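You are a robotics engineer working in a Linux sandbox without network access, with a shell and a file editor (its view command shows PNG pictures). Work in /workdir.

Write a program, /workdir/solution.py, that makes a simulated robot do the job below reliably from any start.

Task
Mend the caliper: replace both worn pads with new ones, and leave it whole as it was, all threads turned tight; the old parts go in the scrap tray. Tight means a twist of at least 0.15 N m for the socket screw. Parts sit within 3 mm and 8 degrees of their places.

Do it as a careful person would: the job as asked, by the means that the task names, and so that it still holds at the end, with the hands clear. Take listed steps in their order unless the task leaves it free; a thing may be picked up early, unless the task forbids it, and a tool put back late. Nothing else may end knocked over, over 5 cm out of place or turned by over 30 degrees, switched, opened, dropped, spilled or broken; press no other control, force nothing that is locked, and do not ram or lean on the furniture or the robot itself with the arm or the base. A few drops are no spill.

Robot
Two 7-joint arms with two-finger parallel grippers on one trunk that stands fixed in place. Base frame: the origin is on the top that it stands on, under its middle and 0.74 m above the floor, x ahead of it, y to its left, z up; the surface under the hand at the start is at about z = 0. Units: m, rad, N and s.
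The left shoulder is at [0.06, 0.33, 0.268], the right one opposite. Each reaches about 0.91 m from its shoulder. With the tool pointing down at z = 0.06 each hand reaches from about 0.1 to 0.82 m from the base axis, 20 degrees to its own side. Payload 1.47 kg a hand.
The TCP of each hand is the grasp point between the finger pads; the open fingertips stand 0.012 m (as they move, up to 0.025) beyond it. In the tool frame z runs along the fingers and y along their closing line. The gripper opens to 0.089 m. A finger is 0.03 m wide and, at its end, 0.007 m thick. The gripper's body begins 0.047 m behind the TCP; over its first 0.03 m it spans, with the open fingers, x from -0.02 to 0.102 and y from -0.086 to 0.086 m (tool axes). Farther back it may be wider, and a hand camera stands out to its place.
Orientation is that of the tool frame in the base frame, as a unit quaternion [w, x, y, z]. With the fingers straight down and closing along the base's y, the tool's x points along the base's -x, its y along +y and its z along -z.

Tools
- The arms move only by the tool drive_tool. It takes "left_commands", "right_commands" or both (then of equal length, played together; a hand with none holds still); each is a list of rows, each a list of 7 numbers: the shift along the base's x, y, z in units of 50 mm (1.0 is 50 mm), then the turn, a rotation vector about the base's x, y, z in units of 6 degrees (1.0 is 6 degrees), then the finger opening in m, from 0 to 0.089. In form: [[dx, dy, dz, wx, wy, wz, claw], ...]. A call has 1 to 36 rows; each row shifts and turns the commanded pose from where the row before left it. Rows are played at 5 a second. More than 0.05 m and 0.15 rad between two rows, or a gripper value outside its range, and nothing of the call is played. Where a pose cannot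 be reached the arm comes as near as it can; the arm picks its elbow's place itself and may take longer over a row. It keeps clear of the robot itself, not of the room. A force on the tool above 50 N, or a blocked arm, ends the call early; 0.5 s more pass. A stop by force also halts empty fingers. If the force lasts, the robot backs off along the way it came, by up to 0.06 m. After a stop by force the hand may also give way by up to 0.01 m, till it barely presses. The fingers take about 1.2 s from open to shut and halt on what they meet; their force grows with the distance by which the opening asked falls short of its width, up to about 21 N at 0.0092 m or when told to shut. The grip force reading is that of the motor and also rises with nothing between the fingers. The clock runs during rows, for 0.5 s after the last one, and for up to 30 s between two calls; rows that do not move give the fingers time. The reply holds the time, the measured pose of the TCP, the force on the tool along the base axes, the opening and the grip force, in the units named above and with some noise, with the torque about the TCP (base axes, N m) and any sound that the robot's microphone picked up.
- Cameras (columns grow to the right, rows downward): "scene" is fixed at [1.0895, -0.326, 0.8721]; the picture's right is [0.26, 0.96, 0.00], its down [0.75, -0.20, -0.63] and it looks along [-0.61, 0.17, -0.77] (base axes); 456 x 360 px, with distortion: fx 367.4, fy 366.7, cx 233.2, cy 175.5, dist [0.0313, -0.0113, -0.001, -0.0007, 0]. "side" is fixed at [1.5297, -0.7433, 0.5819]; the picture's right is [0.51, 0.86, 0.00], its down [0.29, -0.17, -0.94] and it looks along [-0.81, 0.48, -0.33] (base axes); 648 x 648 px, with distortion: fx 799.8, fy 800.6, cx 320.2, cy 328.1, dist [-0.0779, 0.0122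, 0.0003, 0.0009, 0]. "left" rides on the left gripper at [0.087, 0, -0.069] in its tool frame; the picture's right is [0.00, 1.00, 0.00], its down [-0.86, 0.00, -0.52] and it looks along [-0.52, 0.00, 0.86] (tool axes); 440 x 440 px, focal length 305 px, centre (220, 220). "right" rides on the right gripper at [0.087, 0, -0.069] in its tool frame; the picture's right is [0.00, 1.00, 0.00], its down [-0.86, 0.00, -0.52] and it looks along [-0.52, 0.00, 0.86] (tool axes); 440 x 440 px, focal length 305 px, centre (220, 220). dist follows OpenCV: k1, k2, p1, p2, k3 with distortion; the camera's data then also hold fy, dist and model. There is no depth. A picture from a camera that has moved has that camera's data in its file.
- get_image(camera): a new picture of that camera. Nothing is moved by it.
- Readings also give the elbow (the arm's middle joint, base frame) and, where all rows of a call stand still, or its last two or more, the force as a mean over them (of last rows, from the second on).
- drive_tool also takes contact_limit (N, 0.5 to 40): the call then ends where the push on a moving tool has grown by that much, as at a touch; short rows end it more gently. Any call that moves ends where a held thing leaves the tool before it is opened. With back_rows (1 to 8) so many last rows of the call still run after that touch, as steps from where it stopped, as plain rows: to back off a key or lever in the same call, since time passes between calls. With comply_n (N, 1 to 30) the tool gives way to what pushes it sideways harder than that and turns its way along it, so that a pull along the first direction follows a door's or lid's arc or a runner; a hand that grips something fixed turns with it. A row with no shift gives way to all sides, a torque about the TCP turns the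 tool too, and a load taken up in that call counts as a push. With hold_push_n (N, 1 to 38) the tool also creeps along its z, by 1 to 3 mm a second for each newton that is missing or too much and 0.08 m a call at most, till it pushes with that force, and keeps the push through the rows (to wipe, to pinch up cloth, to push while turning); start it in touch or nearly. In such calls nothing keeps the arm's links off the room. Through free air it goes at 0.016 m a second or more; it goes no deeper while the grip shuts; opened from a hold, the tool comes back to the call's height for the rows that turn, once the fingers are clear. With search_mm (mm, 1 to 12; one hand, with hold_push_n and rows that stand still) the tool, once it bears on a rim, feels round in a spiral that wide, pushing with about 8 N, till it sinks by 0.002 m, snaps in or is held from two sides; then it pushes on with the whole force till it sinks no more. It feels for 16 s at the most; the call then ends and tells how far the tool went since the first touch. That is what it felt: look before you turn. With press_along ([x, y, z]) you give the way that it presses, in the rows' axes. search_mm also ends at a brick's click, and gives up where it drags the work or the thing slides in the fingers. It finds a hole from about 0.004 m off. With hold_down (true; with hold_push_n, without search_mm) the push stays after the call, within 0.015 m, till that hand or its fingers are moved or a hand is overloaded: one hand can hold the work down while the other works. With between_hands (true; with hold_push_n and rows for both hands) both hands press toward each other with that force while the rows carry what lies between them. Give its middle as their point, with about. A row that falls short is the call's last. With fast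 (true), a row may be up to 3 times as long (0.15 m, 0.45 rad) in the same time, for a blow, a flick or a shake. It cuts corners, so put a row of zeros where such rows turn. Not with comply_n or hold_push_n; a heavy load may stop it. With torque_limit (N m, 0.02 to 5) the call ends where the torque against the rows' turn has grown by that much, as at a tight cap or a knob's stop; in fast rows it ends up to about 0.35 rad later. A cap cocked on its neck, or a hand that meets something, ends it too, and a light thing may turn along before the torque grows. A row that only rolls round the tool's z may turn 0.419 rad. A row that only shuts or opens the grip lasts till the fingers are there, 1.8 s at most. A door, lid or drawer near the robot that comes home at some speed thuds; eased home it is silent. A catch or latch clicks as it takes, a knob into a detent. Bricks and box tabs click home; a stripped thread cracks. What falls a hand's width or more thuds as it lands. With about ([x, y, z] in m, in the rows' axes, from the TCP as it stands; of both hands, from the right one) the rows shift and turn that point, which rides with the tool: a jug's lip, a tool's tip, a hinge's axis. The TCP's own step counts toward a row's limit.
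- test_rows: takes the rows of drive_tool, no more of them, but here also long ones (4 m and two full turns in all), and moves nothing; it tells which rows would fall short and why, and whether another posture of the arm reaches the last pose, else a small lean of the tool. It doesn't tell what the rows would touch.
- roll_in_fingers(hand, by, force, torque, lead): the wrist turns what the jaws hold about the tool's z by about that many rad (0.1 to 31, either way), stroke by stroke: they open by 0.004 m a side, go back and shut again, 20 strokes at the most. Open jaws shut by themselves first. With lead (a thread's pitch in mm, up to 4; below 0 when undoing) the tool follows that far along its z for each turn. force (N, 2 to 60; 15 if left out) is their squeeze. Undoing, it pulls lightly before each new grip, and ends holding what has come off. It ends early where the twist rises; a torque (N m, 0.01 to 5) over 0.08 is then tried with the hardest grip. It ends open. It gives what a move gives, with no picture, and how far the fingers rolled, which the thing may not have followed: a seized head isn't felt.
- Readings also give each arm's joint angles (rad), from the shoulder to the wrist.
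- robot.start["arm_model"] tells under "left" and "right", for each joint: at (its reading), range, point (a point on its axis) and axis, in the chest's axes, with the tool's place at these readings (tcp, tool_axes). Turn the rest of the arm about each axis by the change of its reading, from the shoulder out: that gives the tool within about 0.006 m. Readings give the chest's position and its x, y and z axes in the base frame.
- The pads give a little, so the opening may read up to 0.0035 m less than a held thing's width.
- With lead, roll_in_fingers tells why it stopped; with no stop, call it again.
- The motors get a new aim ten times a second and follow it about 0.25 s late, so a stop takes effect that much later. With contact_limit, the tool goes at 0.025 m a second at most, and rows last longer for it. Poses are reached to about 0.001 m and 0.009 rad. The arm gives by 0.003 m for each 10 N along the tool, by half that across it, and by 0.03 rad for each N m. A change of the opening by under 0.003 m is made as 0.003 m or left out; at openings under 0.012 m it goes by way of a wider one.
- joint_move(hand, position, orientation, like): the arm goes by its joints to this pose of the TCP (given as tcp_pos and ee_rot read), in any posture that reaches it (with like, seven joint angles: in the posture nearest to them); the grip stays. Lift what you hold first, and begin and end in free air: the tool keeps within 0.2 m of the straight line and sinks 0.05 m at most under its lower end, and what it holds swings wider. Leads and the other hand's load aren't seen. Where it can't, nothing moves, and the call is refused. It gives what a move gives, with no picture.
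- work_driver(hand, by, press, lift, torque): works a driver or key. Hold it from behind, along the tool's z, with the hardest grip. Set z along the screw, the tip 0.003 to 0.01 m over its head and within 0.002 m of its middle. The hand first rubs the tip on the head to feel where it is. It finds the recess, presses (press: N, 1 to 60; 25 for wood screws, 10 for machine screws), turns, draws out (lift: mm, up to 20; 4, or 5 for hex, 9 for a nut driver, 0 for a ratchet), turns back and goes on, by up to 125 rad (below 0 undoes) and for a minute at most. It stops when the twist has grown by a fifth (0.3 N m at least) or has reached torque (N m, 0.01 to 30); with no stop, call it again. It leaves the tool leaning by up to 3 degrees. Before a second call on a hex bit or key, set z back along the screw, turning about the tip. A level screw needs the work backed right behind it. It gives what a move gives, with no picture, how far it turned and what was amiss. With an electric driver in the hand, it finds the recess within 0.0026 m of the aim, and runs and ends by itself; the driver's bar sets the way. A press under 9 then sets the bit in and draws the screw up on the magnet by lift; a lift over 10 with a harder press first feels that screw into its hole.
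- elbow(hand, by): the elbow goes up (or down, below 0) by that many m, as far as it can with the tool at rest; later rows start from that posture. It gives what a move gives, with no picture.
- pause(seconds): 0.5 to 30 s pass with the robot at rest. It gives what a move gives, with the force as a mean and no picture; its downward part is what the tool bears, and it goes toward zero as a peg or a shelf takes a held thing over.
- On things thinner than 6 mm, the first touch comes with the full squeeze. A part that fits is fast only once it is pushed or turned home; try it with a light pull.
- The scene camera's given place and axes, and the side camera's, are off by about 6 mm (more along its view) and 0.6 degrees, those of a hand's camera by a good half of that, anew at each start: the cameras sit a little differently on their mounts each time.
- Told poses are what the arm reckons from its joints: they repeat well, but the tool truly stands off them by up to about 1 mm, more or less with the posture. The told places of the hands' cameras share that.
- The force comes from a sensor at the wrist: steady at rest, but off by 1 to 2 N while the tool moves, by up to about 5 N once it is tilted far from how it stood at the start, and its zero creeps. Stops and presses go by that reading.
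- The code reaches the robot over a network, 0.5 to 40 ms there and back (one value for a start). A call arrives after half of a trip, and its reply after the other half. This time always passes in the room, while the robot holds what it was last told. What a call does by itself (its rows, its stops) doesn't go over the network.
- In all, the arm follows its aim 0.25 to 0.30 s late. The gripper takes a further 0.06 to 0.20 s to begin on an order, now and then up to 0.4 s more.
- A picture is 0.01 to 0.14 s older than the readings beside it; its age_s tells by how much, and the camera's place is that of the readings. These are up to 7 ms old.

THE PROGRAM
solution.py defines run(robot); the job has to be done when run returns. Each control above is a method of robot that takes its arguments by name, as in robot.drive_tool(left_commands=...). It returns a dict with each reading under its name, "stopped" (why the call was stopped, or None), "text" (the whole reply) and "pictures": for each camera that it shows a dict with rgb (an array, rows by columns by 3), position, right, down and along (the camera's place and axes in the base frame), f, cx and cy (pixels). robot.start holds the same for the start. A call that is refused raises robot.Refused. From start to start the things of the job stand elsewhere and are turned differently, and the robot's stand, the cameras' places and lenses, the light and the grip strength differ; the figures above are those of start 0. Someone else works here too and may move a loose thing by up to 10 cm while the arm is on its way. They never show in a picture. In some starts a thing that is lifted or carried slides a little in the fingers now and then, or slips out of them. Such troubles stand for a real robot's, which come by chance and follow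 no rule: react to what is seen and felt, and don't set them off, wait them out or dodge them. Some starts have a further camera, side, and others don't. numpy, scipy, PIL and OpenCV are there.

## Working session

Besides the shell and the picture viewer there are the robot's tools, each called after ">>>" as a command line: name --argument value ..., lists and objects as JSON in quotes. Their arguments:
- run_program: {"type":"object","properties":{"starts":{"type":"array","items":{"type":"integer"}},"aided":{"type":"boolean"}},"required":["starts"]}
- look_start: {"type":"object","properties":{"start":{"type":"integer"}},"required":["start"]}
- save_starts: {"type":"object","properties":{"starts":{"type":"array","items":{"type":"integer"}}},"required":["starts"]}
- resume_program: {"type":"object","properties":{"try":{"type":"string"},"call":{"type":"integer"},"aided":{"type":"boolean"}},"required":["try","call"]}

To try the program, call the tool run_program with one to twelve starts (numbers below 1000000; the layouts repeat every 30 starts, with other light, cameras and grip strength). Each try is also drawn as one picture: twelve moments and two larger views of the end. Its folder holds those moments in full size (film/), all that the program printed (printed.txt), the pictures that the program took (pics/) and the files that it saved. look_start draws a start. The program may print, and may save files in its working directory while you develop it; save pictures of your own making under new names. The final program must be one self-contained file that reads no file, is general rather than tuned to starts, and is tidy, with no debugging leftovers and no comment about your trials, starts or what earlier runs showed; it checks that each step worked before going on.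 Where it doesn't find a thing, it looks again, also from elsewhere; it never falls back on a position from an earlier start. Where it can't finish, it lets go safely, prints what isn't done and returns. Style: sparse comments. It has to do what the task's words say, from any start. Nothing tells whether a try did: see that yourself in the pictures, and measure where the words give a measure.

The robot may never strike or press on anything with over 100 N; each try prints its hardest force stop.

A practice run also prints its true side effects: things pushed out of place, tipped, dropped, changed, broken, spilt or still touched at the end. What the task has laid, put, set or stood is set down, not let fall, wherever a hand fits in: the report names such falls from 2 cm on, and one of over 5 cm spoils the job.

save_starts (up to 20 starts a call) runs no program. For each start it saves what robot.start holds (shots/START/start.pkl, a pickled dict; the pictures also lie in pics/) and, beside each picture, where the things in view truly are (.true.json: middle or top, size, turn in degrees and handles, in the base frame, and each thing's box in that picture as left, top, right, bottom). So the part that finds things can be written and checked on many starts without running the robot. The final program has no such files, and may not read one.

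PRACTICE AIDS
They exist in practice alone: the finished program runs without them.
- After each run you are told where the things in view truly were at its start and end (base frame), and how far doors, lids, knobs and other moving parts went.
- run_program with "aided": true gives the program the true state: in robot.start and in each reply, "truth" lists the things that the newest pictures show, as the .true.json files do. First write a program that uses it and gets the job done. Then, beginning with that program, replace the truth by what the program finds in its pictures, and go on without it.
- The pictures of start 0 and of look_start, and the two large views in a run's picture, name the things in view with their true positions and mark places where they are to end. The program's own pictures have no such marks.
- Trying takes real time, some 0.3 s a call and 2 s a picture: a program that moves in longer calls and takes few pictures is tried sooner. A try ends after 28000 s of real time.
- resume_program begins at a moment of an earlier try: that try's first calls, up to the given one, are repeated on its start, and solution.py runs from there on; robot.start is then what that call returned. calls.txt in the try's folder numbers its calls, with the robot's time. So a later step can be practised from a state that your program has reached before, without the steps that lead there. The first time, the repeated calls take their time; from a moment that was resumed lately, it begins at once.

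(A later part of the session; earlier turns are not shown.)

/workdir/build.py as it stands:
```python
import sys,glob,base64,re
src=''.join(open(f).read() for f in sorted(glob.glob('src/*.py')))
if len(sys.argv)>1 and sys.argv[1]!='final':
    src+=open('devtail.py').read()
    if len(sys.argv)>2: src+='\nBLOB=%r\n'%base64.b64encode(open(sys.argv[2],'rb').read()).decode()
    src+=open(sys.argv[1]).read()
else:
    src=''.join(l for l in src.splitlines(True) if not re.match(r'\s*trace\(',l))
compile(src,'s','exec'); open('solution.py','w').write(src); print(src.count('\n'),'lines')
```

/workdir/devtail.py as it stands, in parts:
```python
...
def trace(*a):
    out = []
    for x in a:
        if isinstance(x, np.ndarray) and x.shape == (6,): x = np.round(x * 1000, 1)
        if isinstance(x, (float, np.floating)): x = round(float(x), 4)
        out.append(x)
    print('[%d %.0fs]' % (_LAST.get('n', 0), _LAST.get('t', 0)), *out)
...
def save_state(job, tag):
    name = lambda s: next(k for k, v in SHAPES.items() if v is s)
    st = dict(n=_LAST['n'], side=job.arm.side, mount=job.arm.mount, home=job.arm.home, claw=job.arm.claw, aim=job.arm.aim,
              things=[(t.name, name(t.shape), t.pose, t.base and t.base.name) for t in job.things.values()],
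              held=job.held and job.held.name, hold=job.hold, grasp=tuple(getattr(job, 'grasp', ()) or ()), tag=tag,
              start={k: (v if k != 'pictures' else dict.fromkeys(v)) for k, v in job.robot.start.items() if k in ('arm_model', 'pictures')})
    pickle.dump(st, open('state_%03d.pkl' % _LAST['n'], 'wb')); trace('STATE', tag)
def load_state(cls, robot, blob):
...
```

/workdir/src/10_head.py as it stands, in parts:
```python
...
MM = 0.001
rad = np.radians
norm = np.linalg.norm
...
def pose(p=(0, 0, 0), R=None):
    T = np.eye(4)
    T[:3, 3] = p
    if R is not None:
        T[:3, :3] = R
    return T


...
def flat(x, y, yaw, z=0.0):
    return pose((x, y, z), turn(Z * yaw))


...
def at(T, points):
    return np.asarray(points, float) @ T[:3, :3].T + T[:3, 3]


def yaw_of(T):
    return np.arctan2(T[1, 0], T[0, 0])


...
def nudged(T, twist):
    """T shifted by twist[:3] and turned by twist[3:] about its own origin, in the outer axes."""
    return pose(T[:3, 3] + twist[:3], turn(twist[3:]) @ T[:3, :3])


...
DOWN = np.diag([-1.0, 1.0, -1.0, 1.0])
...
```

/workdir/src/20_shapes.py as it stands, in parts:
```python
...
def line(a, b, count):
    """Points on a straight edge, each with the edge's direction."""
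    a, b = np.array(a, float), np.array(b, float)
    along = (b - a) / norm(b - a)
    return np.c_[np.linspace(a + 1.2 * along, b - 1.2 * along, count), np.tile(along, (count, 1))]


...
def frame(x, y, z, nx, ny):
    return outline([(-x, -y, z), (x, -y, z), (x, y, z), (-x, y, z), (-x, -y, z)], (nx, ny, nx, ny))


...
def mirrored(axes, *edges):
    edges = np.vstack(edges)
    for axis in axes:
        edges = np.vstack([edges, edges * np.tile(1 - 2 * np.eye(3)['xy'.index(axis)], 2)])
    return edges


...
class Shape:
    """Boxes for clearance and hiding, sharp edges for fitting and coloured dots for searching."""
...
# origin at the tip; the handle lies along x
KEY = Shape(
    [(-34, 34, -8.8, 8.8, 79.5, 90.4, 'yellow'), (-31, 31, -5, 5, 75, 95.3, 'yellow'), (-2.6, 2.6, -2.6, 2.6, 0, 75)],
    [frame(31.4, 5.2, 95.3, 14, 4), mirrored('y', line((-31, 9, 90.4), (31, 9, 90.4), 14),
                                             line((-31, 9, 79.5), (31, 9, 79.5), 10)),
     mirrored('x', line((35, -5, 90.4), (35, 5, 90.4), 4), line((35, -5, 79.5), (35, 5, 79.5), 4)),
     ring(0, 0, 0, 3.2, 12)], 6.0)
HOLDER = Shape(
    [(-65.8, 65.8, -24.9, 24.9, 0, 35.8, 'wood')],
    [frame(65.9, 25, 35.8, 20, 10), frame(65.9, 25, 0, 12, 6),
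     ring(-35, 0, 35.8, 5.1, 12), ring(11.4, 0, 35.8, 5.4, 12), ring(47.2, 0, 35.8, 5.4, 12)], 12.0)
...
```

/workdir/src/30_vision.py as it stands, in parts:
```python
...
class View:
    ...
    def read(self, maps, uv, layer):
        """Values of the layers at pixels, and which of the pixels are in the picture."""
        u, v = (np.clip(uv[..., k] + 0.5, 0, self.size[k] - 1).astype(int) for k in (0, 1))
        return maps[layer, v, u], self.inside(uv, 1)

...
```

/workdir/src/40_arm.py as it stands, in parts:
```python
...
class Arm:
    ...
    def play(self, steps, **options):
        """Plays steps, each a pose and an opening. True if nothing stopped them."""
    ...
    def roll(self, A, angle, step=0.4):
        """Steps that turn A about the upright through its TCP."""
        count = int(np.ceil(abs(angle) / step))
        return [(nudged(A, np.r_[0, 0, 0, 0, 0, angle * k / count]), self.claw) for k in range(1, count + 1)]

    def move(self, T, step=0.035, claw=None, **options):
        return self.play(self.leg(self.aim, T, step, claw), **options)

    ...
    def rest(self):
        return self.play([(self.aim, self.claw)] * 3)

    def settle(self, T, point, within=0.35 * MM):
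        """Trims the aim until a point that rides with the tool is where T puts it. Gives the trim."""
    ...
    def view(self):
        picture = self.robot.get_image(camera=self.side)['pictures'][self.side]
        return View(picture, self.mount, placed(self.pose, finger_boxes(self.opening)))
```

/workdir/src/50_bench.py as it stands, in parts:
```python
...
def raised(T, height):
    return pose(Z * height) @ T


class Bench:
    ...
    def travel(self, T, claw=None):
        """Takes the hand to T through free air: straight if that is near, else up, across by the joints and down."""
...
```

View /workdir/v/a.png

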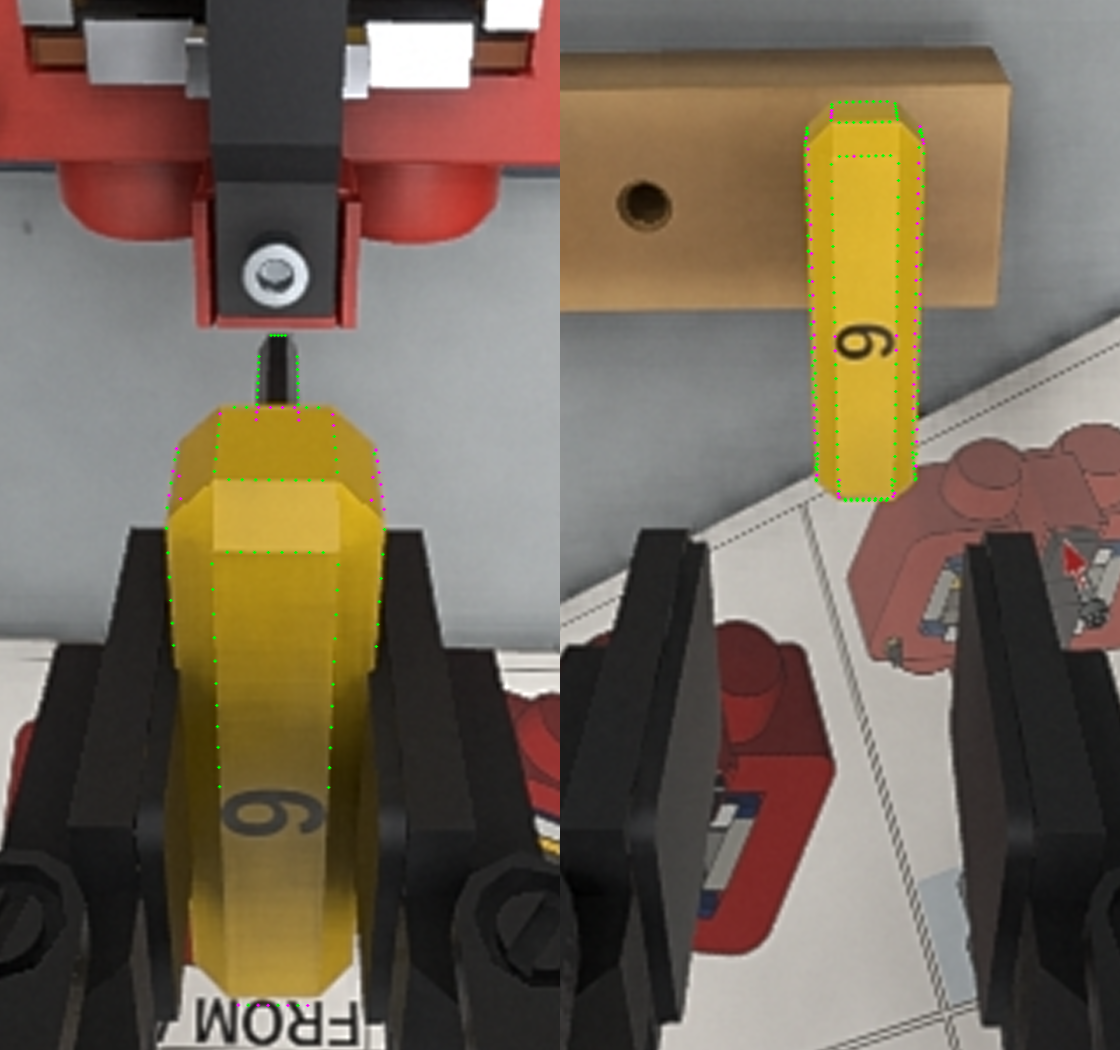

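```bash
cd /workdir; python3 - <<'E'
s=open('src/20_shapes.py').read()
a=s.index("KEY = Shape("); b=s.index("HOLDER = Shape(")
s=s[:a]+'''KEY = Shape(
    [(-34.5, 34.5, -5, 5, 79, 90), (-31, 31, -8.8, 8.8, 79, 90, 'yellow'), (-31, 31, -5, 5, 75, 95, 'yellow'),
     (-2.6, 2.6, -2.6, 2.6, 0, 75)],
    [frame(31.3, 5.05, 95, 18, 6),
     mirrored('y', line((-31, 9, 90.4), (31, 9, 90.4), 16), line((-31, 9, 78.7), (31, 9, 78.7), 10),
              line((0, 3.25, 1), (0, 3.25, 60), 14)),
     mirrored('x', line((35, -5, 90.4), (35, 5, 90.4), 6), line((35, -5, 78.7), (35, 5, 78.7), 6),
              line((3, -2.3, 0), (3, 2.3, 0), 6))], 6.0)
'''+s[b:]
open('src/20_shapes.py','w').write(s)
E
cat > e2.py <<'E'
def run(robot):
    job, _ = load_state(Handler, robot, BLOB); arm = job.arm; th = job.things
    job.hold = pose((-0.0002, 0, 0.0945)) @ DOWN
    cal = th['caliper']; S = at(cal.pose, (0, 0.058, 0.128)); tip = job.hold[:3, 3]
    def st(tag):
        trace(tag, 'tip', np.round((at(arm.pose, tip) - S) * 1000, 2), 'yaw', round(np.degrees(yaw_of(arm.pose)), 1), 'F', arm.force, 'M', arm.moment, 'aim', np.round((at(arm.aim, tip) - S) * 1000, 2))
    R0 = arm.aim[:3, :3]
    st('start')
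    for d in (0, 0.7, 1.4, 2.1):
        T = pose(S + R0[:, 1] * d * MM - R0 @ tip, R0)
        arm.move(raised(T, 0.004), 0.01); st('over')
        T = pose(arm.settle(raised(T, 0.004), tip, 0.2 * MM)) @ T; arm.rest(); st('settled %s' % d)
        arm.move(raised(T, -0.006), 0.001, contact_limit=4); st('down')
        for k in range(4):
            arm.play(arm.roll(arm.aim, 0.3, 0.1), hold_push_n=6); st('rolled')
            arm.aim = pose(np.r_[arm.aim[:2, 3], arm.pose[2, 3]], arm.aim[:3, :3])
        arm.move(raised(arm.aim, 0.009), 0.003); st('up')
E
python3 build.py e2.py runs/012_start0/state_026.pkl
```

```text
1094 lines
```

>>> resume_program --try "012_start0" --call 26

```text
start 0: the program ran to its end; ended at 120 s after 48 calls; force stops 0; side effects: cal key is still touched; picture: runs/013_start0/film.png
truly, at the start (base frame, m): new brake pad middle [0.762, -0.29, 0.04], turned 118.0 degrees; pad spring middle [0.583, -0.124, 0.099], turned 135.0 degrees; new brake pad middle [0.719, -0.313, 0.04], turned 118.0 degrees; pad spring middle [0.549, -0.158, 0.099], turned 135.0 degrees; retaining bar middle [0.566, -0.141, 0.119], turned 135.0 degrees; socket screw middle [0.607, -0.1, 0.114], turned 135.0 degrees; socket screw middle [0.525, -0.182, 0.114], turned 135.0 degrees; worn pad middle [0.582, -0.125, 0.072], turned 135.0 degrees; worn pad middle [0.55, -0.157, 0.072], turned -45.0 degrees; scrap tray top [0.272, 0.018, 0.004], turned 169.0 degrees; leaflet middle [0.364, -0.46, 0.133], turned 134.0 degrees; brake caliper middle [0.566, -0.141, 0.072], turned 135.0 degrees; hex key middle [0.599, -0.461, 0.054], turned -167.0 degrees; scrap tray middle [0.272, 0.018, 0.015], turned 169.0 degrees; key holder middle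 [0.591, -0.427, 0.018], turned 103.0 degrees
truly, at the end (base frame, m): new brake pad middle [0.762, -0.29, 0.04], turned 118.0 degrees; pad spring middle [0.583, -0.124, 0.099], turned 135.0 degrees; new brake pad middle [0.719, -0.313, 0.04], turned 118.0 degrees; pad spring middle [0.549, -0.158, 0.099], turned 135.0 degrees; retaining bar middle [0.566, -0.141, 0.119], turned 135.0 degrees; socket screw middle [0.607, -0.1, 0.114], turned 135.0 degrees; socket screw middle [0.525, -0.182, 0.115], turned -104.0 degrees; worn pad middle [0.582, -0.125, 0.072], turned 135.0 degrees; worn pad middle [0.55, -0.157, 0.072], turned -45.0 degrees; scrap tray top [0.272, 0.018, 0.004], turned 169.0 degrees; hex key middle [0.528, -0.185, 0.182], turned -66.0 degrees; brake caliper middle [0.566, -0.141, 0.072], turned 135.0 degrees; pad holder middle [0.742, -0.301, 0.013], turned 118.0 degrees; key holder middle [0.591, -0.427, 0.018], turned 103.0 degrees; leaflet middle [0.364, -0.46, 0.133], turned 134.0 degrees; scrap tray middle [0.272, 0.018, 0.015], turned 169.0 degrees
d tip [ 0.39  0.61 -4.07] yaw 96.5 F [-3.8  2.1  5.6] M [0.06 0.31 0.  ] aim [ 0.26 -0.68 -4.16]
[49 89s] rolled tip [ 0.42  0.67 -3.97] yaw 113.7 F [-4.2  1.1  5.7] M [-0.04  0.36  0.  ] aim [ 0.48 -0.79 -4.06]
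[50 90s] up tip [ 1.76 -0.93  2.13] yaw 113.7 F [ 0.1  0.3 -0.3] M [-0.05  0.03  0.  ] aim [ 0.48 -0.79  5.04]
[51 93s] over tip [ 1.49 -1.46  0.64] yaw 45.0 F [-0.3  0.8  0.1] M [-0.04 -0.01  0.02] aim [ 0.99 -0.99  4.  ]
[56 98s] settled 1.4 tip [ 1.36 -1.53  4.14] yaw 45.2 F [-0.22  0.42 -0.35] M [-0.07 -0.03  0.01] aim [0.66 0.19 7.16]
[57 100s]   <drive_tool> stopped in row 7 (right hand): the force on the tool changed by as much as was asked; the commanded pose now lies on the row's line, as far along as the tool got
[57 100s] down tip [ 1.66 -0.43  0.94] yaw 45.2 F [0.2 0.5 0.6] M [-0.1   0.05  0.01] aim [ 1.66 -0.43  0.94]
[58 101s] rolled tip [ 2.28 -0.47  0.84] yaw 62.3 F [ 0.  -0.9  5.1] M [-0.13 -0.07  0.01] aim [ 1.85 -0.25  0.94]
[59 102s] rolled tip [ 2.62 -0.62  0.84] yaw 79.3 F [-1.1 -0.6  6.6] M [-0.08  0.09  0.01] aim [ 1.97 -0.03  0.84]
[60 103s] rolled tip [ 3.05 -0.57  0.84] yaw 96.7 F [ 0.2 -0.4  4.8] M [-0.1  -0.07  0.01] aim [2.02 0.22 0.84]
[61 104s] rolled tip [3.29 0.04 0.94] yaw 113.8 F [ 0.3 -1.   5.9] M [-0.11 -0.02  0.01] aim [1.99 0.48 0.84]
[62 105s] up tip [ 1.93 -0.01  5.74] yaw 113.8 F [ 0.   0.1 -0.6] M [-0.02 -0.01  0.01] aim [1.99 0.48 9.94]
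[63 108s] over tip [ 1.63 -1.67  0.84] yaw 44.9 F [0.1 0.3 2.1] M [-0.04  0.04  0.01] aim [ 1.48 -1.49  4.  ]
[68 113s] settled 2.1 tip [ 1.83 -1.97  4.24] yaw 45.0 F [-0.28 -0.19 -0.07] M [ 0.05 -0.07  0.01] aim [ 1.8  -1.64  8.26]
[69 114s]   <drive_tool> stopped in row 7 (right hand): the force on the tool changed by as much as was asked; the commanded pose now lies on the row's line, as far along as the tool got
[69 114s] down tip [ 2.03 -1.97  0.84] yaw 45.0 F [0.4 0.  1.2] M [0.   0.05 0.02] aim [ 2.03 -1.97  0.84]
[70 116s] rolled tip [ 2.47 -1.69  0.83] yaw 62.0 F [0.  0.8 4.8] M [ 0.01 -0.06  0.02] aim [ 2.04 -2.16  0.84]
[71 117s] rolled tip [ 3.   -1.7   0.83] yaw 79.4 F [-0.7  0.   4.7] M [-0.11 -0.03  0.02] aim [ 2.1  -2.34  0.84]
[72 118s] rolled tip [ 3.39 -1.64  0.83] yaw 96.3 F [0.4 1.2 4.2] M [0.   0.02 0.02] aim [ 2.22 -2.5   0.84]
[73 119s] rolled tip [ 4.01 -2.01  0.73] yaw 113.6 F [0.4 0.3 5.8] M [-0.05 -0.02  0.02] aim [ 2.37 -2.61  0.84]
[74 120s] up tip [ 2.75 -2.94  6.34] yaw 113.6 F [-0.1  0.6 -0.5] M [-0.09 -0.02  0.01] aim [ 2.37 -2.61  9.74]
```

```bash
cd /workdir; cut -c1-220 runs/013_start0/printed.txt | head -32
```

```text
[26 0s] start tip [ 0.5   0.09 29.83] yaw 45.0 F [ 0.22  0.26 -0.48] M [-0.01  0.03  0.  ] aim [-0.26 -0.26 30.06]
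[27 62s] over tip [-0.55  0.1   3.23] yaw 45.0 F [ 0.1  0.2 -0.5] M [-0.03  0.03  0.  ] aim [0. 0. 4.]
[32 67s] settled 0 tip [-0.5   0.09  4.33] yaw 45.0 F [ 0.    0.31 -0.5 ] M [-0.02  0.    0.  ] aim [-0.74 -0.08  4.17]
[33 69s]   <drive_tool> stopped in row 9 (right hand): the force on the tool changed by as much as was asked; the commanded pose now lies on the row's line, as far along as the tool got
[33 69s] down tip [-0.1  -0.31 -0.97] yaw 45.0 F [-0.7 -0.2  0.8] M [-0.05  0.    0.  ] aim [-0.1  -0.31 -0.97]
[34 70s] rolled tip [-0.15 -0.21 -1.17] yaw 62.3 F [-1.5 -0.6  5.1] M [-0.07  0.15  0.  ] aim [-0.08 -0.29 -0.97]
[35 72s] rolled tip [ 0.05  0.22 -4.37] yaw 79.3 F [-0.5 -0.1  3.1] M [0.02 0.   0.  ] aim [-0.07 -0.27 -1.17]
[36 73s] rolled tip [-0.01  0.26 -4.37] yaw 96.6 F [-1.7 -0.5  6.3] M [-0.08  0.11 -0.01] aim [-0.06 -0.25 -4.37]
[37 74s] rolled tip [ 0.04  0.32 -4.27] yaw 113.7 F [-0.9 -0.4  4.4] M [-0.08  0.1  -0.01] aim [-0.06 -0.23 -4.37]
[38 75s] up tip [-0.56  0.42  1.93] yaw 113.7 F [ 0.4  0.3 -0.3] M [-0.04  0.06  0.01] aim [-0.06 -0.23  4.73]
[39 77s] over tip [ 0.38 -0.28  1.03] yaw 45.0 F [-0.1  0.1 -0.1] M [-0.01 -0.01  0.01] aim [ 0.49 -0.5   4.  ]
[44 82s] settled 0.7 tip [ 0.9  -0.65  3.93] yaw 44.7 F [-0.24  0.09 -0.36] M [ 0.   -0.03  0.  ] aim [ 1.37 -1.07  6.26]
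[45 85s]   <drive_tool> stopped in row 10 (right hand): the force on the tool changed by as much as was asked; the commanded pose now lies on the row's line, as far along as the tool got
[45 85s] down tip [-0.05 -0.04 -4.26] yaw 44.7 F [-1.2  0.7  0.5] M [-0.07  0.1   0.  ] aim [-0.05 -0.04 -4.26]
[46 86s] rolled tip [ 0.45  0.05 -4.27] yaw 62.1 F [-2.9  1.2  5. ] M [-0.02  0.22  0.  ] aim [-0.01 -0.28 -4.26]
[47 87s] rolled tip [ 0.63  0.17 -4.17] yaw 79.1 F [-2.6  0.6  5.2] M [-0.02  0.21  0.  ] aim [ 0.1  -0.5  -4.26]
[48 88s] rolled tip [ 0.39  0.61 -4.07] yaw 96.5 F [-3.8  2.1  5.6] M [0.06 0.31 0.  ] aim [ 0.26 -0.68 -4.16]
[49 89s] rolled tip [ 0.42  0.67 -3.97] yaw 113.7 F [-4.2  1.1  5.7] M [-0.04  0.36  0.  ] aim [ 0.48 -0.79 -4.06]
[50 90s] up tip [ 1.76 -0.93  2.13] yaw 113.7 F [ 0.1  0.3 -0.3] M [-0.05  0.03  0.  ] aim [ 0.48 -0.79  5.04]
[51 93s] over tip [ 1.49 -1.46  0.64] yaw 45.0 F [-0.3  0.8  0.1] M [-0.04 -0.01  0.02] aim [ 0.99 -0.99  4.  ]
[56 98s] settled 1.4 tip [ 1.36 -1.53  4.14] yaw 45.2 F [-0.22  0.42 -0.35] M [-0.07 -0.03  0.01] aim [0.66 0.19 7.16]
[57 100s]   <drive_tool> stopped in row 7 (right hand): the force on the tool changed by as much as was asked; the commanded pose now lies on the row's line, as far along as the tool got
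[57 100s] down tip [ 1.66 -0.43  0.94] yaw 45.2 F [0.2 0.5 0.6] M [-0.1   0.05  0.01] aim [ 1.66 -0.43  0.94]
[58 101s] rolled tip [ 2.28 -0.47  0.84] yaw 62.3 F [ 0.  -0.9  5.1] M [-0.13 -0.07  0.01] aim [ 1.85 -0.25  0.94]
[59 102s] rolled tip [ 2.62 -0.62  0.84] yaw 79.3 F [-1.1 -0.6  6.6] M [-0.08  0.09  0.01] aim [ 1.97 -0.03  0.84]
[60 103s] rolled tip [ 3.05 -0.57  0.84] yaw 96.7 F [ 0.2 -0.4  4.8] M [-0.1  -0.07  0.01] aim [2.02 0.22 0.84]
[61 104s] rolled tip [3.29 0.04 0.94] yaw 113.8 F [ 0.3 -1.   5.9] M [-0.11 -0.02  0.01] aim [1.99 0.48 0.84]
[62 105s] up tip [ 1.93 -0.01  5.74] yaw 113.8 F [ 0.   0.1 -0.6] M [-0.02 -0.01  0.01] aim [1.99 0.48 9.94]
[63 108s] over tip [ 1.63 -1.67  0.84] yaw 44.9 F [0.1 0.3 2.1] M [-0.04  0.04  0.01] aim [ 1.48 -1.49  4.  ]
[68 113s] settled 2.1 tip [ 1.83 -1.97  4.24] yaw 45.0 F [-0.28 -0.19 -0.07] M [ 0.05 -0.07  0.01] aim [ 1.8  -1.64  8.26]
[69 114s]   <drive_tool> stopped in row 7 (right hand): the force on the tool changed by as much as was asked; the commanded pose now lies on the row's line, as far along as the tool got
[69 114s] down tip [ 2.03 -1.97  0.84] yaw 45.0 F [0.4 0.  1.2] M [0.   0.05 0.02] aim [ 2.03 -1.97  0.84]
```

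```bash
cd /workdir; cat > e3.py <<'E'
def run(robot):
    job, _ = load_state(Handler, robot, BLOB); arm = job.arm; th = job.things
    job.hold = pose((-0.0002, 0, 0.0945)) @ DOWN
    cal = th['caliper']; S = at(cal.pose, (0, 0.058, 0.128)); tip = job.hold[:3, 3]
    def st(tag):
        trace(tag, 'tip', np.round((at(arm.pose, tip) - S) * 1000, 2), 'j7', arm.joints[[2, 6]], 'F', arm.force, 'M', arm.moment, 'aim', np.round((at(arm.aim, tip) - S) * 1000, 2))
    for sh, tl in ((0.5, 0), (1, 0), (2, 0), (5, 0), (0, 0.004), (0, 0.01), (0, 0.02), (0, 0.05), (0, .1)):
        try:
            a = [sh / 50, 0, 0, tl / rad(6), 0, 0.4 / rad(6), 0]
            robot.drive_tool(right_commands=[a, [-x for x in a]]); print('ok', sh, tl)
        except robot.Refused as e: print('refused', sh, tl)
    heading = np.arctan2(*(S - arm.shoulder)[1::-1])
    def tool(a, z): return flat(S[0], S[1], heading + np.pi + a, S[2] + z) @ DOWN @ pose(-tip)
    def arc(a, b, z, step=0.41):
        n = int(np.ceil(abs(b - a) / step)); return [(tool(a + (b - a) * k / n, z), 0) for k in range(1, n + 1)]
    A = rad(150)
    job.travel(tool(-A, 0.02)); st('start')
    top = 0.0
    def stroke(a, b, top, step=0.41, **k):
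        T = tool(a, top + 0.002)
        if norm(arm.aim[:3, 3] - T[:3, 3]) > 1e-4: arm.move(T, 0.01)
        st(' over')
        arm.play([(T, 0)] * 3 + arc(a, b, top + 0.002, step), hold_push_n=5, **k); st(' turned')
        return at(arm.pose, tip)[2] - S[2]
    def back(b, a, z, top):
        arm.aim = tool(b, z - 0.0015)
        arm.play([(tool(b, top + 0.002), 0)] * 2 + arc(b, a, top + 0.002))
        arm.aim = raised(arm.aim, (arm.pose[2, 3] - arm.aim[2, 3]))
    for k in range(10):
        z = stroke(-A, A, top)
        if z < top - 0.0024: top = z + 0.0043
        trace('undo', k, top)
        if k < 9: back(A, -A, z, top)
    arm.aim = tool(A, z - 0.0015); arm.move(tool(A, top + 0.003), 0.002); st('out'); arm.move(tool(A, top + 0.02)); arm.view(); st('up')
    save_state(job, 'loose')
    for k in range(7):
        z = stroke(A, -A, top)
        if z < top - 0.003: top = z + 0.0043
        trace('do', k, top)
        back(-A, A, z, top)
        if top < 0.0014: break
    for k in range(3):
        z = stroke(A, -A, top, 0.1, torque_limit=0.15)
        if arm.stopped: break
        top = z + 0.0043; back(-A, A, z, top)
    for k in range(14):
        arm.play(arm.roll(arm.aim, -0.08, 0.04) + [(nudged(arm.aim, np.r_[0, 0, 0, 0, 0, -0.08]), 0)] * 2, hold_push_n=5); st('more'); trace(np.degrees(yaw_of(arm.pose)))
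E
python3 build.py e3.py runs/012_start0/state_026.pkl
```

```text
1124 lines
```

>>> resume_program --try "012_start0" --call 26

```text
start 0: the program ran to its end; ended at 279 s after 88 calls; force stops 0; side effects: cal key is still touched; picture: runs/014_start0/film.png
truly, at the start (base frame, m): new brake pad middle [0.762, -0.29, 0.04], turned 118.0 degrees; pad spring middle [0.583, -0.124, 0.099], turned 135.0 degrees; new brake pad middle [0.719, -0.313, 0.04], turned 118.0 degrees; pad spring middle [0.549, -0.158, 0.099], turned 135.0 degrees; retaining bar middle [0.566, -0.141, 0.119], turned 135.0 degrees; socket screw middle [0.607, -0.1, 0.114], turned 135.0 degrees; socket screw middle [0.525, -0.182, 0.114], turned 135.0 degrees; worn pad middle [0.582, -0.125, 0.072], turned 135.0 degrees; worn pad middle [0.55, -0.157, 0.072], turned -45.0 degrees; scrap tray top [0.272, 0.018, 0.004], turned 169.0 degrees; leaflet middle [0.364, -0.46, 0.133], turned 134.0 degrees; brake caliper middle [0.566, -0.141, 0.072], turned 135.0 degrees; hex key middle [0.599, -0.461, 0.054], turned -167.0 degrees; scrap tray middle [0.272, 0.018, 0.015], turned 169.0 degrees; key holder middle [0.591, -0.427, 0.018], turned 103.0 degrees
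truly, at the end (base frame, m): new brake pad middle [0.762, -0.29, 0.04], turned 118.0 degrees; pad spring middle [0.583, -0.124, 0.099], turned 135.0 degrees; new brake pad middle [0.719, -0.313, 0.04], turned 118.0 degrees; pad spring middle [0.549, -0.158, 0.099], turned 135.0 degrees; retaining bar middle [0.566, -0.141, 0.119], turned 135.0 degrees; socket screw middle [0.607, -0.1, 0.114], turned 135.0 degrees; socket screw middle [0.524, -0.182, 0.114], turned 156.0 degrees; worn pad middle [0.582, -0.125, 0.072], turned 135.0 degrees; worn pad middle [0.55, -0.157, 0.072], turned -45.0 degrees; scrap tray top [0.272, 0.018, 0.004], turned 169.0 degrees; hex key middle [0.524, -0.182, 0.171], turned 22.0 degrees; brake caliper middle [0.566, -0.141, 0.072], turned 135.0 degrees; pad holder middle [0.742, -0.301, 0.013], turned 118.0 degrees; key holder middle [0.591, -0.427, 0.018], turned 103.0 degrees; leaflet middle [0.364, -0.46, 0.133], turned 134.0 degrees; scrap tray middle [0.272, 0.018, 0.015], turned 169.0 degrees
07 0.04 0.93] j7 [0.056 2.618] F [-2.  -1.3  4.2] M [-0.11  0.05  0.03] aim [0.   0.   8.13]
[89 248s]  over tip [-0.89  0.42  6.83] j7 [ 0.199 -2.609] F [-0.2  0.2 -0.3] M [-0.04 -0.02  0.01] aim [0.   0.   7.23]
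[91 260s]   <drive_tool> stopped in row 18 (right hand): the torque grew by the amount asked; the commanded pose is now the measured one
[91 260s]  turned tip [-0.25  0.04 -0.17] j7 [0.065 2.22 ] F [-0.3 -0.1  1. ] M [-0.02 -0.06  0.01] aim [-0.25  0.04 -0.17]
[92 261s] more tip [-0.15 -0.07 -0.17] j7 [0.063 2.299] F [-1.74 -1.05  5.47] M [-0.03  0.14  0.12] aim [-0.26  0.02 -0.17]
[92 261s] -113.669
[93 263s] more tip [-0.08  0.08 -0.17] j7 [0.059 2.368] F [-1.91 -1.13  4.38] M [-0.03 -0.02  0.28] aim [-0.27  0.   -0.17]
[93 263s] -117.7383
[94 264s] more tip [-0.08 -0.11 -0.27] j7 [0.058 2.442] F [-2.   -1.09  3.95] M [-0.11 -0.07  0.36] aim [-0.29 -0.02 -0.17]
[94 264s] -122.0021
[95 265s] more tip [-0.09  0.03 -0.27] j7 [0.056 2.52 ] F [-1.81 -1.55  4.62] M [0.   0.   0.44] aim [-0.3  -0.04 -0.17]
[95 265s] -126.5109
[96 267s] more tip [-0.18  0.   -0.27] j7 [0.054 2.595] F [-1.42 -1.64  4.46] M [0.02 0.01 0.49] aim [-0.32 -0.06 -0.17]
[96 267s] -130.8177
[97 268s] more tip [-0.24  0.25 -0.27] j7 [0.051 2.672] F [-1.84 -1.59  4.26] M [ 0.01 -0.03  0.56] aim [-0.34 -0.07 -0.17]
[97 268s] -135.4391
[98 269s] more tip [-0.09  0.11 -0.36] j7 [0.049 2.754] F [-1.53 -1.73  4.37] M [ 0.02 -0.01  0.63] aim [-0.36 -0.09 -0.17]
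[98 269s] -140.0137
[99 271s] more tip [-0.29  0.14 -0.37] j7 [0.047 2.834] F [-2.04 -1.53  4.78] M [ 0.04 -0.06  0.7 ] aim [-0.38 -0.1  -0.17]
[99 271s] -144.6154
[100 272s] more tip [ 0.18  0.32 -0.36] j7 [0.045 2.915] F [-1.23 -1.06  3.89] M [-0.03 -0.04  0.71] aim [-0.4  -0.11 -0.17]
[100 272s] -149.1478
[101 273s] more tip [ 0.29  0.38 -0.56] j7 [0.044 2.99 ] F [-2.55 -1.11  4.97] M [-0.06 -0.08  0.75] aim [-0.42 -0.12 -0.17]
[101 273s] -153.5122
[102 275s] more tip [ 0.32  0.41 -1.17] j7 [-0.058  3.058] F [-2.12 -1.    4.58] M [ 0.01 -0.17  0.75] aim [-0.45 -0.13 -0.17]
[102 275s] -157.7397
[103 276s] more tip [-0.63  0.59 -2.07] j7 [-1.03  3.06] F [-0.72 -0.95  3.52] M [ 0.09 -0.22  0.79] aim [-0.47 -0.14 -0.17]
[103 276s] -162.7515
[104 277s] more tip [ 0.03  0.82 -2.57] j7 [-1.279  3.061] F [ 0.01 -0.57  3.18] M [-0.16 -0.08  0.84] aim [-0.5  -0.14 -0.17]
[104 277s] -167.2565
[105 279s] more tip [ 0.16  0.52 -2.87] j7 [-1.4   3.06] F [-1.95 -0.99  3.96] M [ 0.14 -0.24  0.92] aim [-0.52 -0.14 -0.17]
[105 279s] -171.6245
```

```bash
cd /workdir; cut -c1-200 runs/014_start0/printed.txt | head -70
```

```text
ok 0.5 0
ok 1 0
refused 2 0
refused 5 0
ok 0 0.004
ok 0 0.01
ok 0 0.02
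ok 0 0.05
ok 0 0.1
[27 72s] start tip [-0.3  -0.04 19.63] j7 [0.021 2.618] F [-0.4  0.1 -0.1] M [-0.01 -0.06  0.01] aim [ 0.  0. 20.]
[28 73s]  over tip [-0.4   0.16  1.93] j7 [0.021 2.618] F [-0.2  0.8 -0.2] M [-0.11 -0.04  0.01] aim [0. 0. 2.]
[29 77s]  turned tip [-0.25  0.15 -3.37] j7 [ 0.201 -2.613] F [-3.6 -0.3  6.7] M [-0.03  0.35 -0.01] aim [0. 0. 2.]
[29 77s] undo 0 0.0009
[31 81s]  over tip [-0.28  0.28  2.53] j7 [0.056 2.615] F [ 0.1 -0.2 -0.6] M [0.03 0.02 0.01] aim [0.   0.   2.93]
[32 85s]  turned tip [-0.23  0.19 -2.47] j7 [ 0.227 -2.606] F [-1.6  0.6  4.8] M [-0.09  0.08  0.  ] aim [0.   0.   2.93]
[32 85s] undo 1 0.0018
[34 90s]  over tip [ 0.02 -0.26  3.83] j7 [0.079 2.62 ] F [-0.1  0.2 -0.3] M [-0.03 -0.01  0.01] aim [0.   0.   3.83]
[35 94s]  turned tip [-0.16  0.09 -1.47] j7 [ 0.244 -2.599] F [-2.2 -0.5  5.6] M [-0.09  0.14 -0.01] aim [0.   0.   3.83]
[35 94s] undo 2 0.0028
[37 98s]  over tip [-0.35  0.22  5.63] j7 [0.091 2.618] F [ 0.  -0.3 -0.7] M [0.03 0.   0.01] aim [0.   0.   4.83]
[38 102s]  turned tip [ 0.16  0.07 -0.47] j7 [ 0.251 -2.606] F [-1.9 -0.3  5.3] M [-0.09  0.14  0.01] aim [0.   0.   4.83]
[38 102s] undo 3 0.0038
[40 106s]  over tip [ 0.15 -0.08  6.63] j7 [0.101 2.62 ] F [ 0.   0.4 -0.7] M [-0.06 -0.01  0.01] aim [0.   0.   5.83]
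[41 110s]  turned tip [-0.35  0.25  0.63] j7 [ 0.26  -2.606] F [-2.   0.   3.7] M [-0.06  0.04  0.  ] aim [0.   0.   5.83]
[41 110s] undo 4 0.0049
[43 115s]  over tip [-0.3  -0.29  7.53] j7 [0.108 2.625] F [-0.1  0.3 -0.3] M [-0.05 -0.01  0.02] aim [0.   0.   6.93]
[44 119s]  turned tip [-0.25  0.15  1.83] j7 [ 0.265 -2.608] F [-0.9  0.2  3.7] M [-0.05  0.14  0.  ] aim [0.   0.   6.93]
[44 119s] undo 5 0.0061
[46 123s]  over tip [0.05 0.61 8.73] j7 [0.115 2.628] F [ 0.   0.5 -0.3] M [-0.08  0.    0.02] aim [0.   0.   8.13]
[47 127s]  turned tip [-0.11  0.18  2.63] j7 [ 0.265 -2.611] F [-1.9 -0.1  5.9] M [-0.03  0.21  0.  ] aim [0.   0.   8.13]
[47 127s] undo 6 0.0069
[49 132s]  over tip [0.52 0.14 9.23] j7 [0.119 2.623] F [ 0.2 -0.1 -0.5] M [0.02 0.02 0.01] aim [0.   0.   8.93]
[50 136s]  turned tip [0.3  0.25 3.03] j7 [ 0.267 -2.613] F [-2.2 -0.2  5.3] M [-0.01  0.1   0.01] aim [0.   0.   8.93]
[50 136s] undo 7 0.0073
[52 140s]  over tip [-0.13  0.04  9.53] j7 [0.12  2.621] F [ 0.1  0.4 -0.3] M [-0.07  0.01  0.01] aim [0.   0.   9.33]
[53 144s]  turned tip [-0.03  0.24  3.03] j7 [ 0.271 -2.608] F [ 0.1 -0.1  3.2] M [-0.02  0.    0.01] aim [0.   0.   9.33]
[53 144s] undo 8 0.0073
[55 149s]  over tip [-0.13 -0.16  9.33] j7 [0.122 2.621] F [-0.4  0.1 -0.1] M [-0.02 -0.05  0.01] aim [0.   0.   9.33]
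[56 153s]  turned tip [0.16 0.52 2.83] j7 [ 0.272 -2.609] F [-0.1 -0.4  3.2] M [-0.03  0.02  0.01] aim [0.   0.   9.33]
[56 153s] undo 9 0.0071
[57 154s] out tip [-0.44  0.42  9.13] j7 [ 0.272 -2.604] F [ 0.2  0.  -0.6] M [-0.01  0.02  0.01] aim [ 0.    0.   10.13]
[59 155s] up tip [-0.26 -0.07 25.83] j7 [ 0.271 -2.608] F [-0.2  0.3 -0.3] M [-0.05 -0.03  0.01] aim [ 0.    0.   27.13]
[59 155s] STATE loose
[60 156s]  over tip [-0.36 -0.27  8.13] j7 [ 0.271 -2.604] F [-0.1  0.1 -0.6] M [-0.02 -0.03  0.02] aim [0.   0.   9.13]
[61 160s]  turned tip [0.03 0.09 1.83] j7 [0.105 2.623] F [-1.6  0.2  4.2] M [-0.04  0.09  0.02] aim [0.   0.   9.13]
[61 160s] do 0 0.0061
[63 165s]  over tip [-0.21  0.33  7.73] j7 [ 0.239 -2.606] F [-0.1  0.5 -0.3] M [-0.08 -0.01  0.01] aim [0.   0.   8.13]
[64 169s]  turned tip [-0.27  0.19  0.83] j7 [0.08 2.63] F [-1.5 -0.1  4.2] M [-0.01  0.05  0.03] aim [0.   0.   8.13]
[64 169s] do 1 0.0051
[66 173s]  over tip [-0.3  -0.38  7.63] j7 [ 0.22  -2.599] F [-0.3  0.4 -0.4] M [-0.06 -0.05  0.01] aim [0.   0.   7.13]
[67 177s]  turned tip [-0.05  0.16 -0.17] j7 [0.063 2.625] F [-1.1  0.3  3.3] M [-0.03  0.06  0.03] aim [0.   0.   7.13]
[67 177s] do 2 0.0041
[69 181s]  over tip [-1.13 -0.06  6.93] j7 [ 0.209 -2.606] F [ 0.1 -0.1 -0.3] M [0.02 0.   0.01] aim [0.   0.   6.13]
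[70 186s]  turned tip [-0.42  0.18 -1.07] j7 [0.056 2.623] F [-0.5  0.2  3.9] M [-0.07  0.09  0.03] aim [0.   0.   6.13]
[70 186s] do 3 0.0032
[72 190s]  over tip [-0.41  0.18  4.93] j7 [ 0.206 -2.613] F [ 0.   0.3 -0.2] M [-0.04  0.    0.02] aim [0.   0.   5.23]
[73 194s]  turned tip [ 0.05  0.26 -2.37] j7 [0.049 2.627] F [-1.5 -0.1  4.2] M [-0.05  0.08  0.02] aim [0.   0.   5.23]
[73 194s] do 4 0.0019
[75 198s]  over tip [-0.35  0.25  3.33] j7 [ 0.208 -2.602] F [0.5 0.1 0.3] M [-0.01  0.06  0.01] aim [0.   0.   3.93]
[76 202s]  turned tip [-0.22  0.08  2.03] j7 [0.054 2.618] F [-1.6  0.   3.7] M [-0.13  0.05  0.01] aim [0.   0.   3.93]
[76 202s] do 5 0.0019
[78 207s]  over tip [-0.08  0.24  3.43] j7 [ 0.209 -2.597] F [-0.4 -0.1  2.1] M [-0.02 -0.02  0.  ] aim [0.   0.   3.93]
[79 211s]  turned tip [-0.25  0.06  2.23] j7 [0.058 2.62 ] F [-1.4 -0.3  3.9] M [-0.01  0.03  0.02] aim [0.   0.   3.93]
[79 211s] do 6 0.0019
[81 215s]  over tip [-0.37  0.07  3.83] j7 [ 0.213 -2.602] F [-0.1  0.3  0.5] M [-0.06 -0.02  0.  ] aim [0.   0.   3.93]
[83 227s]  turned tip [ 0.03 -0.07  1.83] j7 [0.063 2.618] F [-1.7 -0.3  4.4] M [0.03 0.03 0.02] aim [0.   0.   3.93]
[85 232s]  over tip [-0.24  0.12  8.23] j7 [ 0.206 -2.609] F [-0.1  0.  -0.2] M [ 0.   -0.03  0.01] aim [0.   0.   8.13]
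[87 244s]  turned tip [0.07 0.04 0.93] j7 [0.056 2.618] F [-2.  -1.3  4.2] M [-0.11  0.05  0.03] aim [0.   0.   8.13]
[89 248s]  over tip [-0.89  0.42  6.83] j7 [ 0.199 -2.609] F [-0.2  0.2 -0.3] M [-0.04 -0.02  0.01] aim [0.   0.   7.23]
[91 260s]   <drive_tool> stopped in row 18 (right hand): the torque grew by the amount asked; the commanded pose is now the measured one
```

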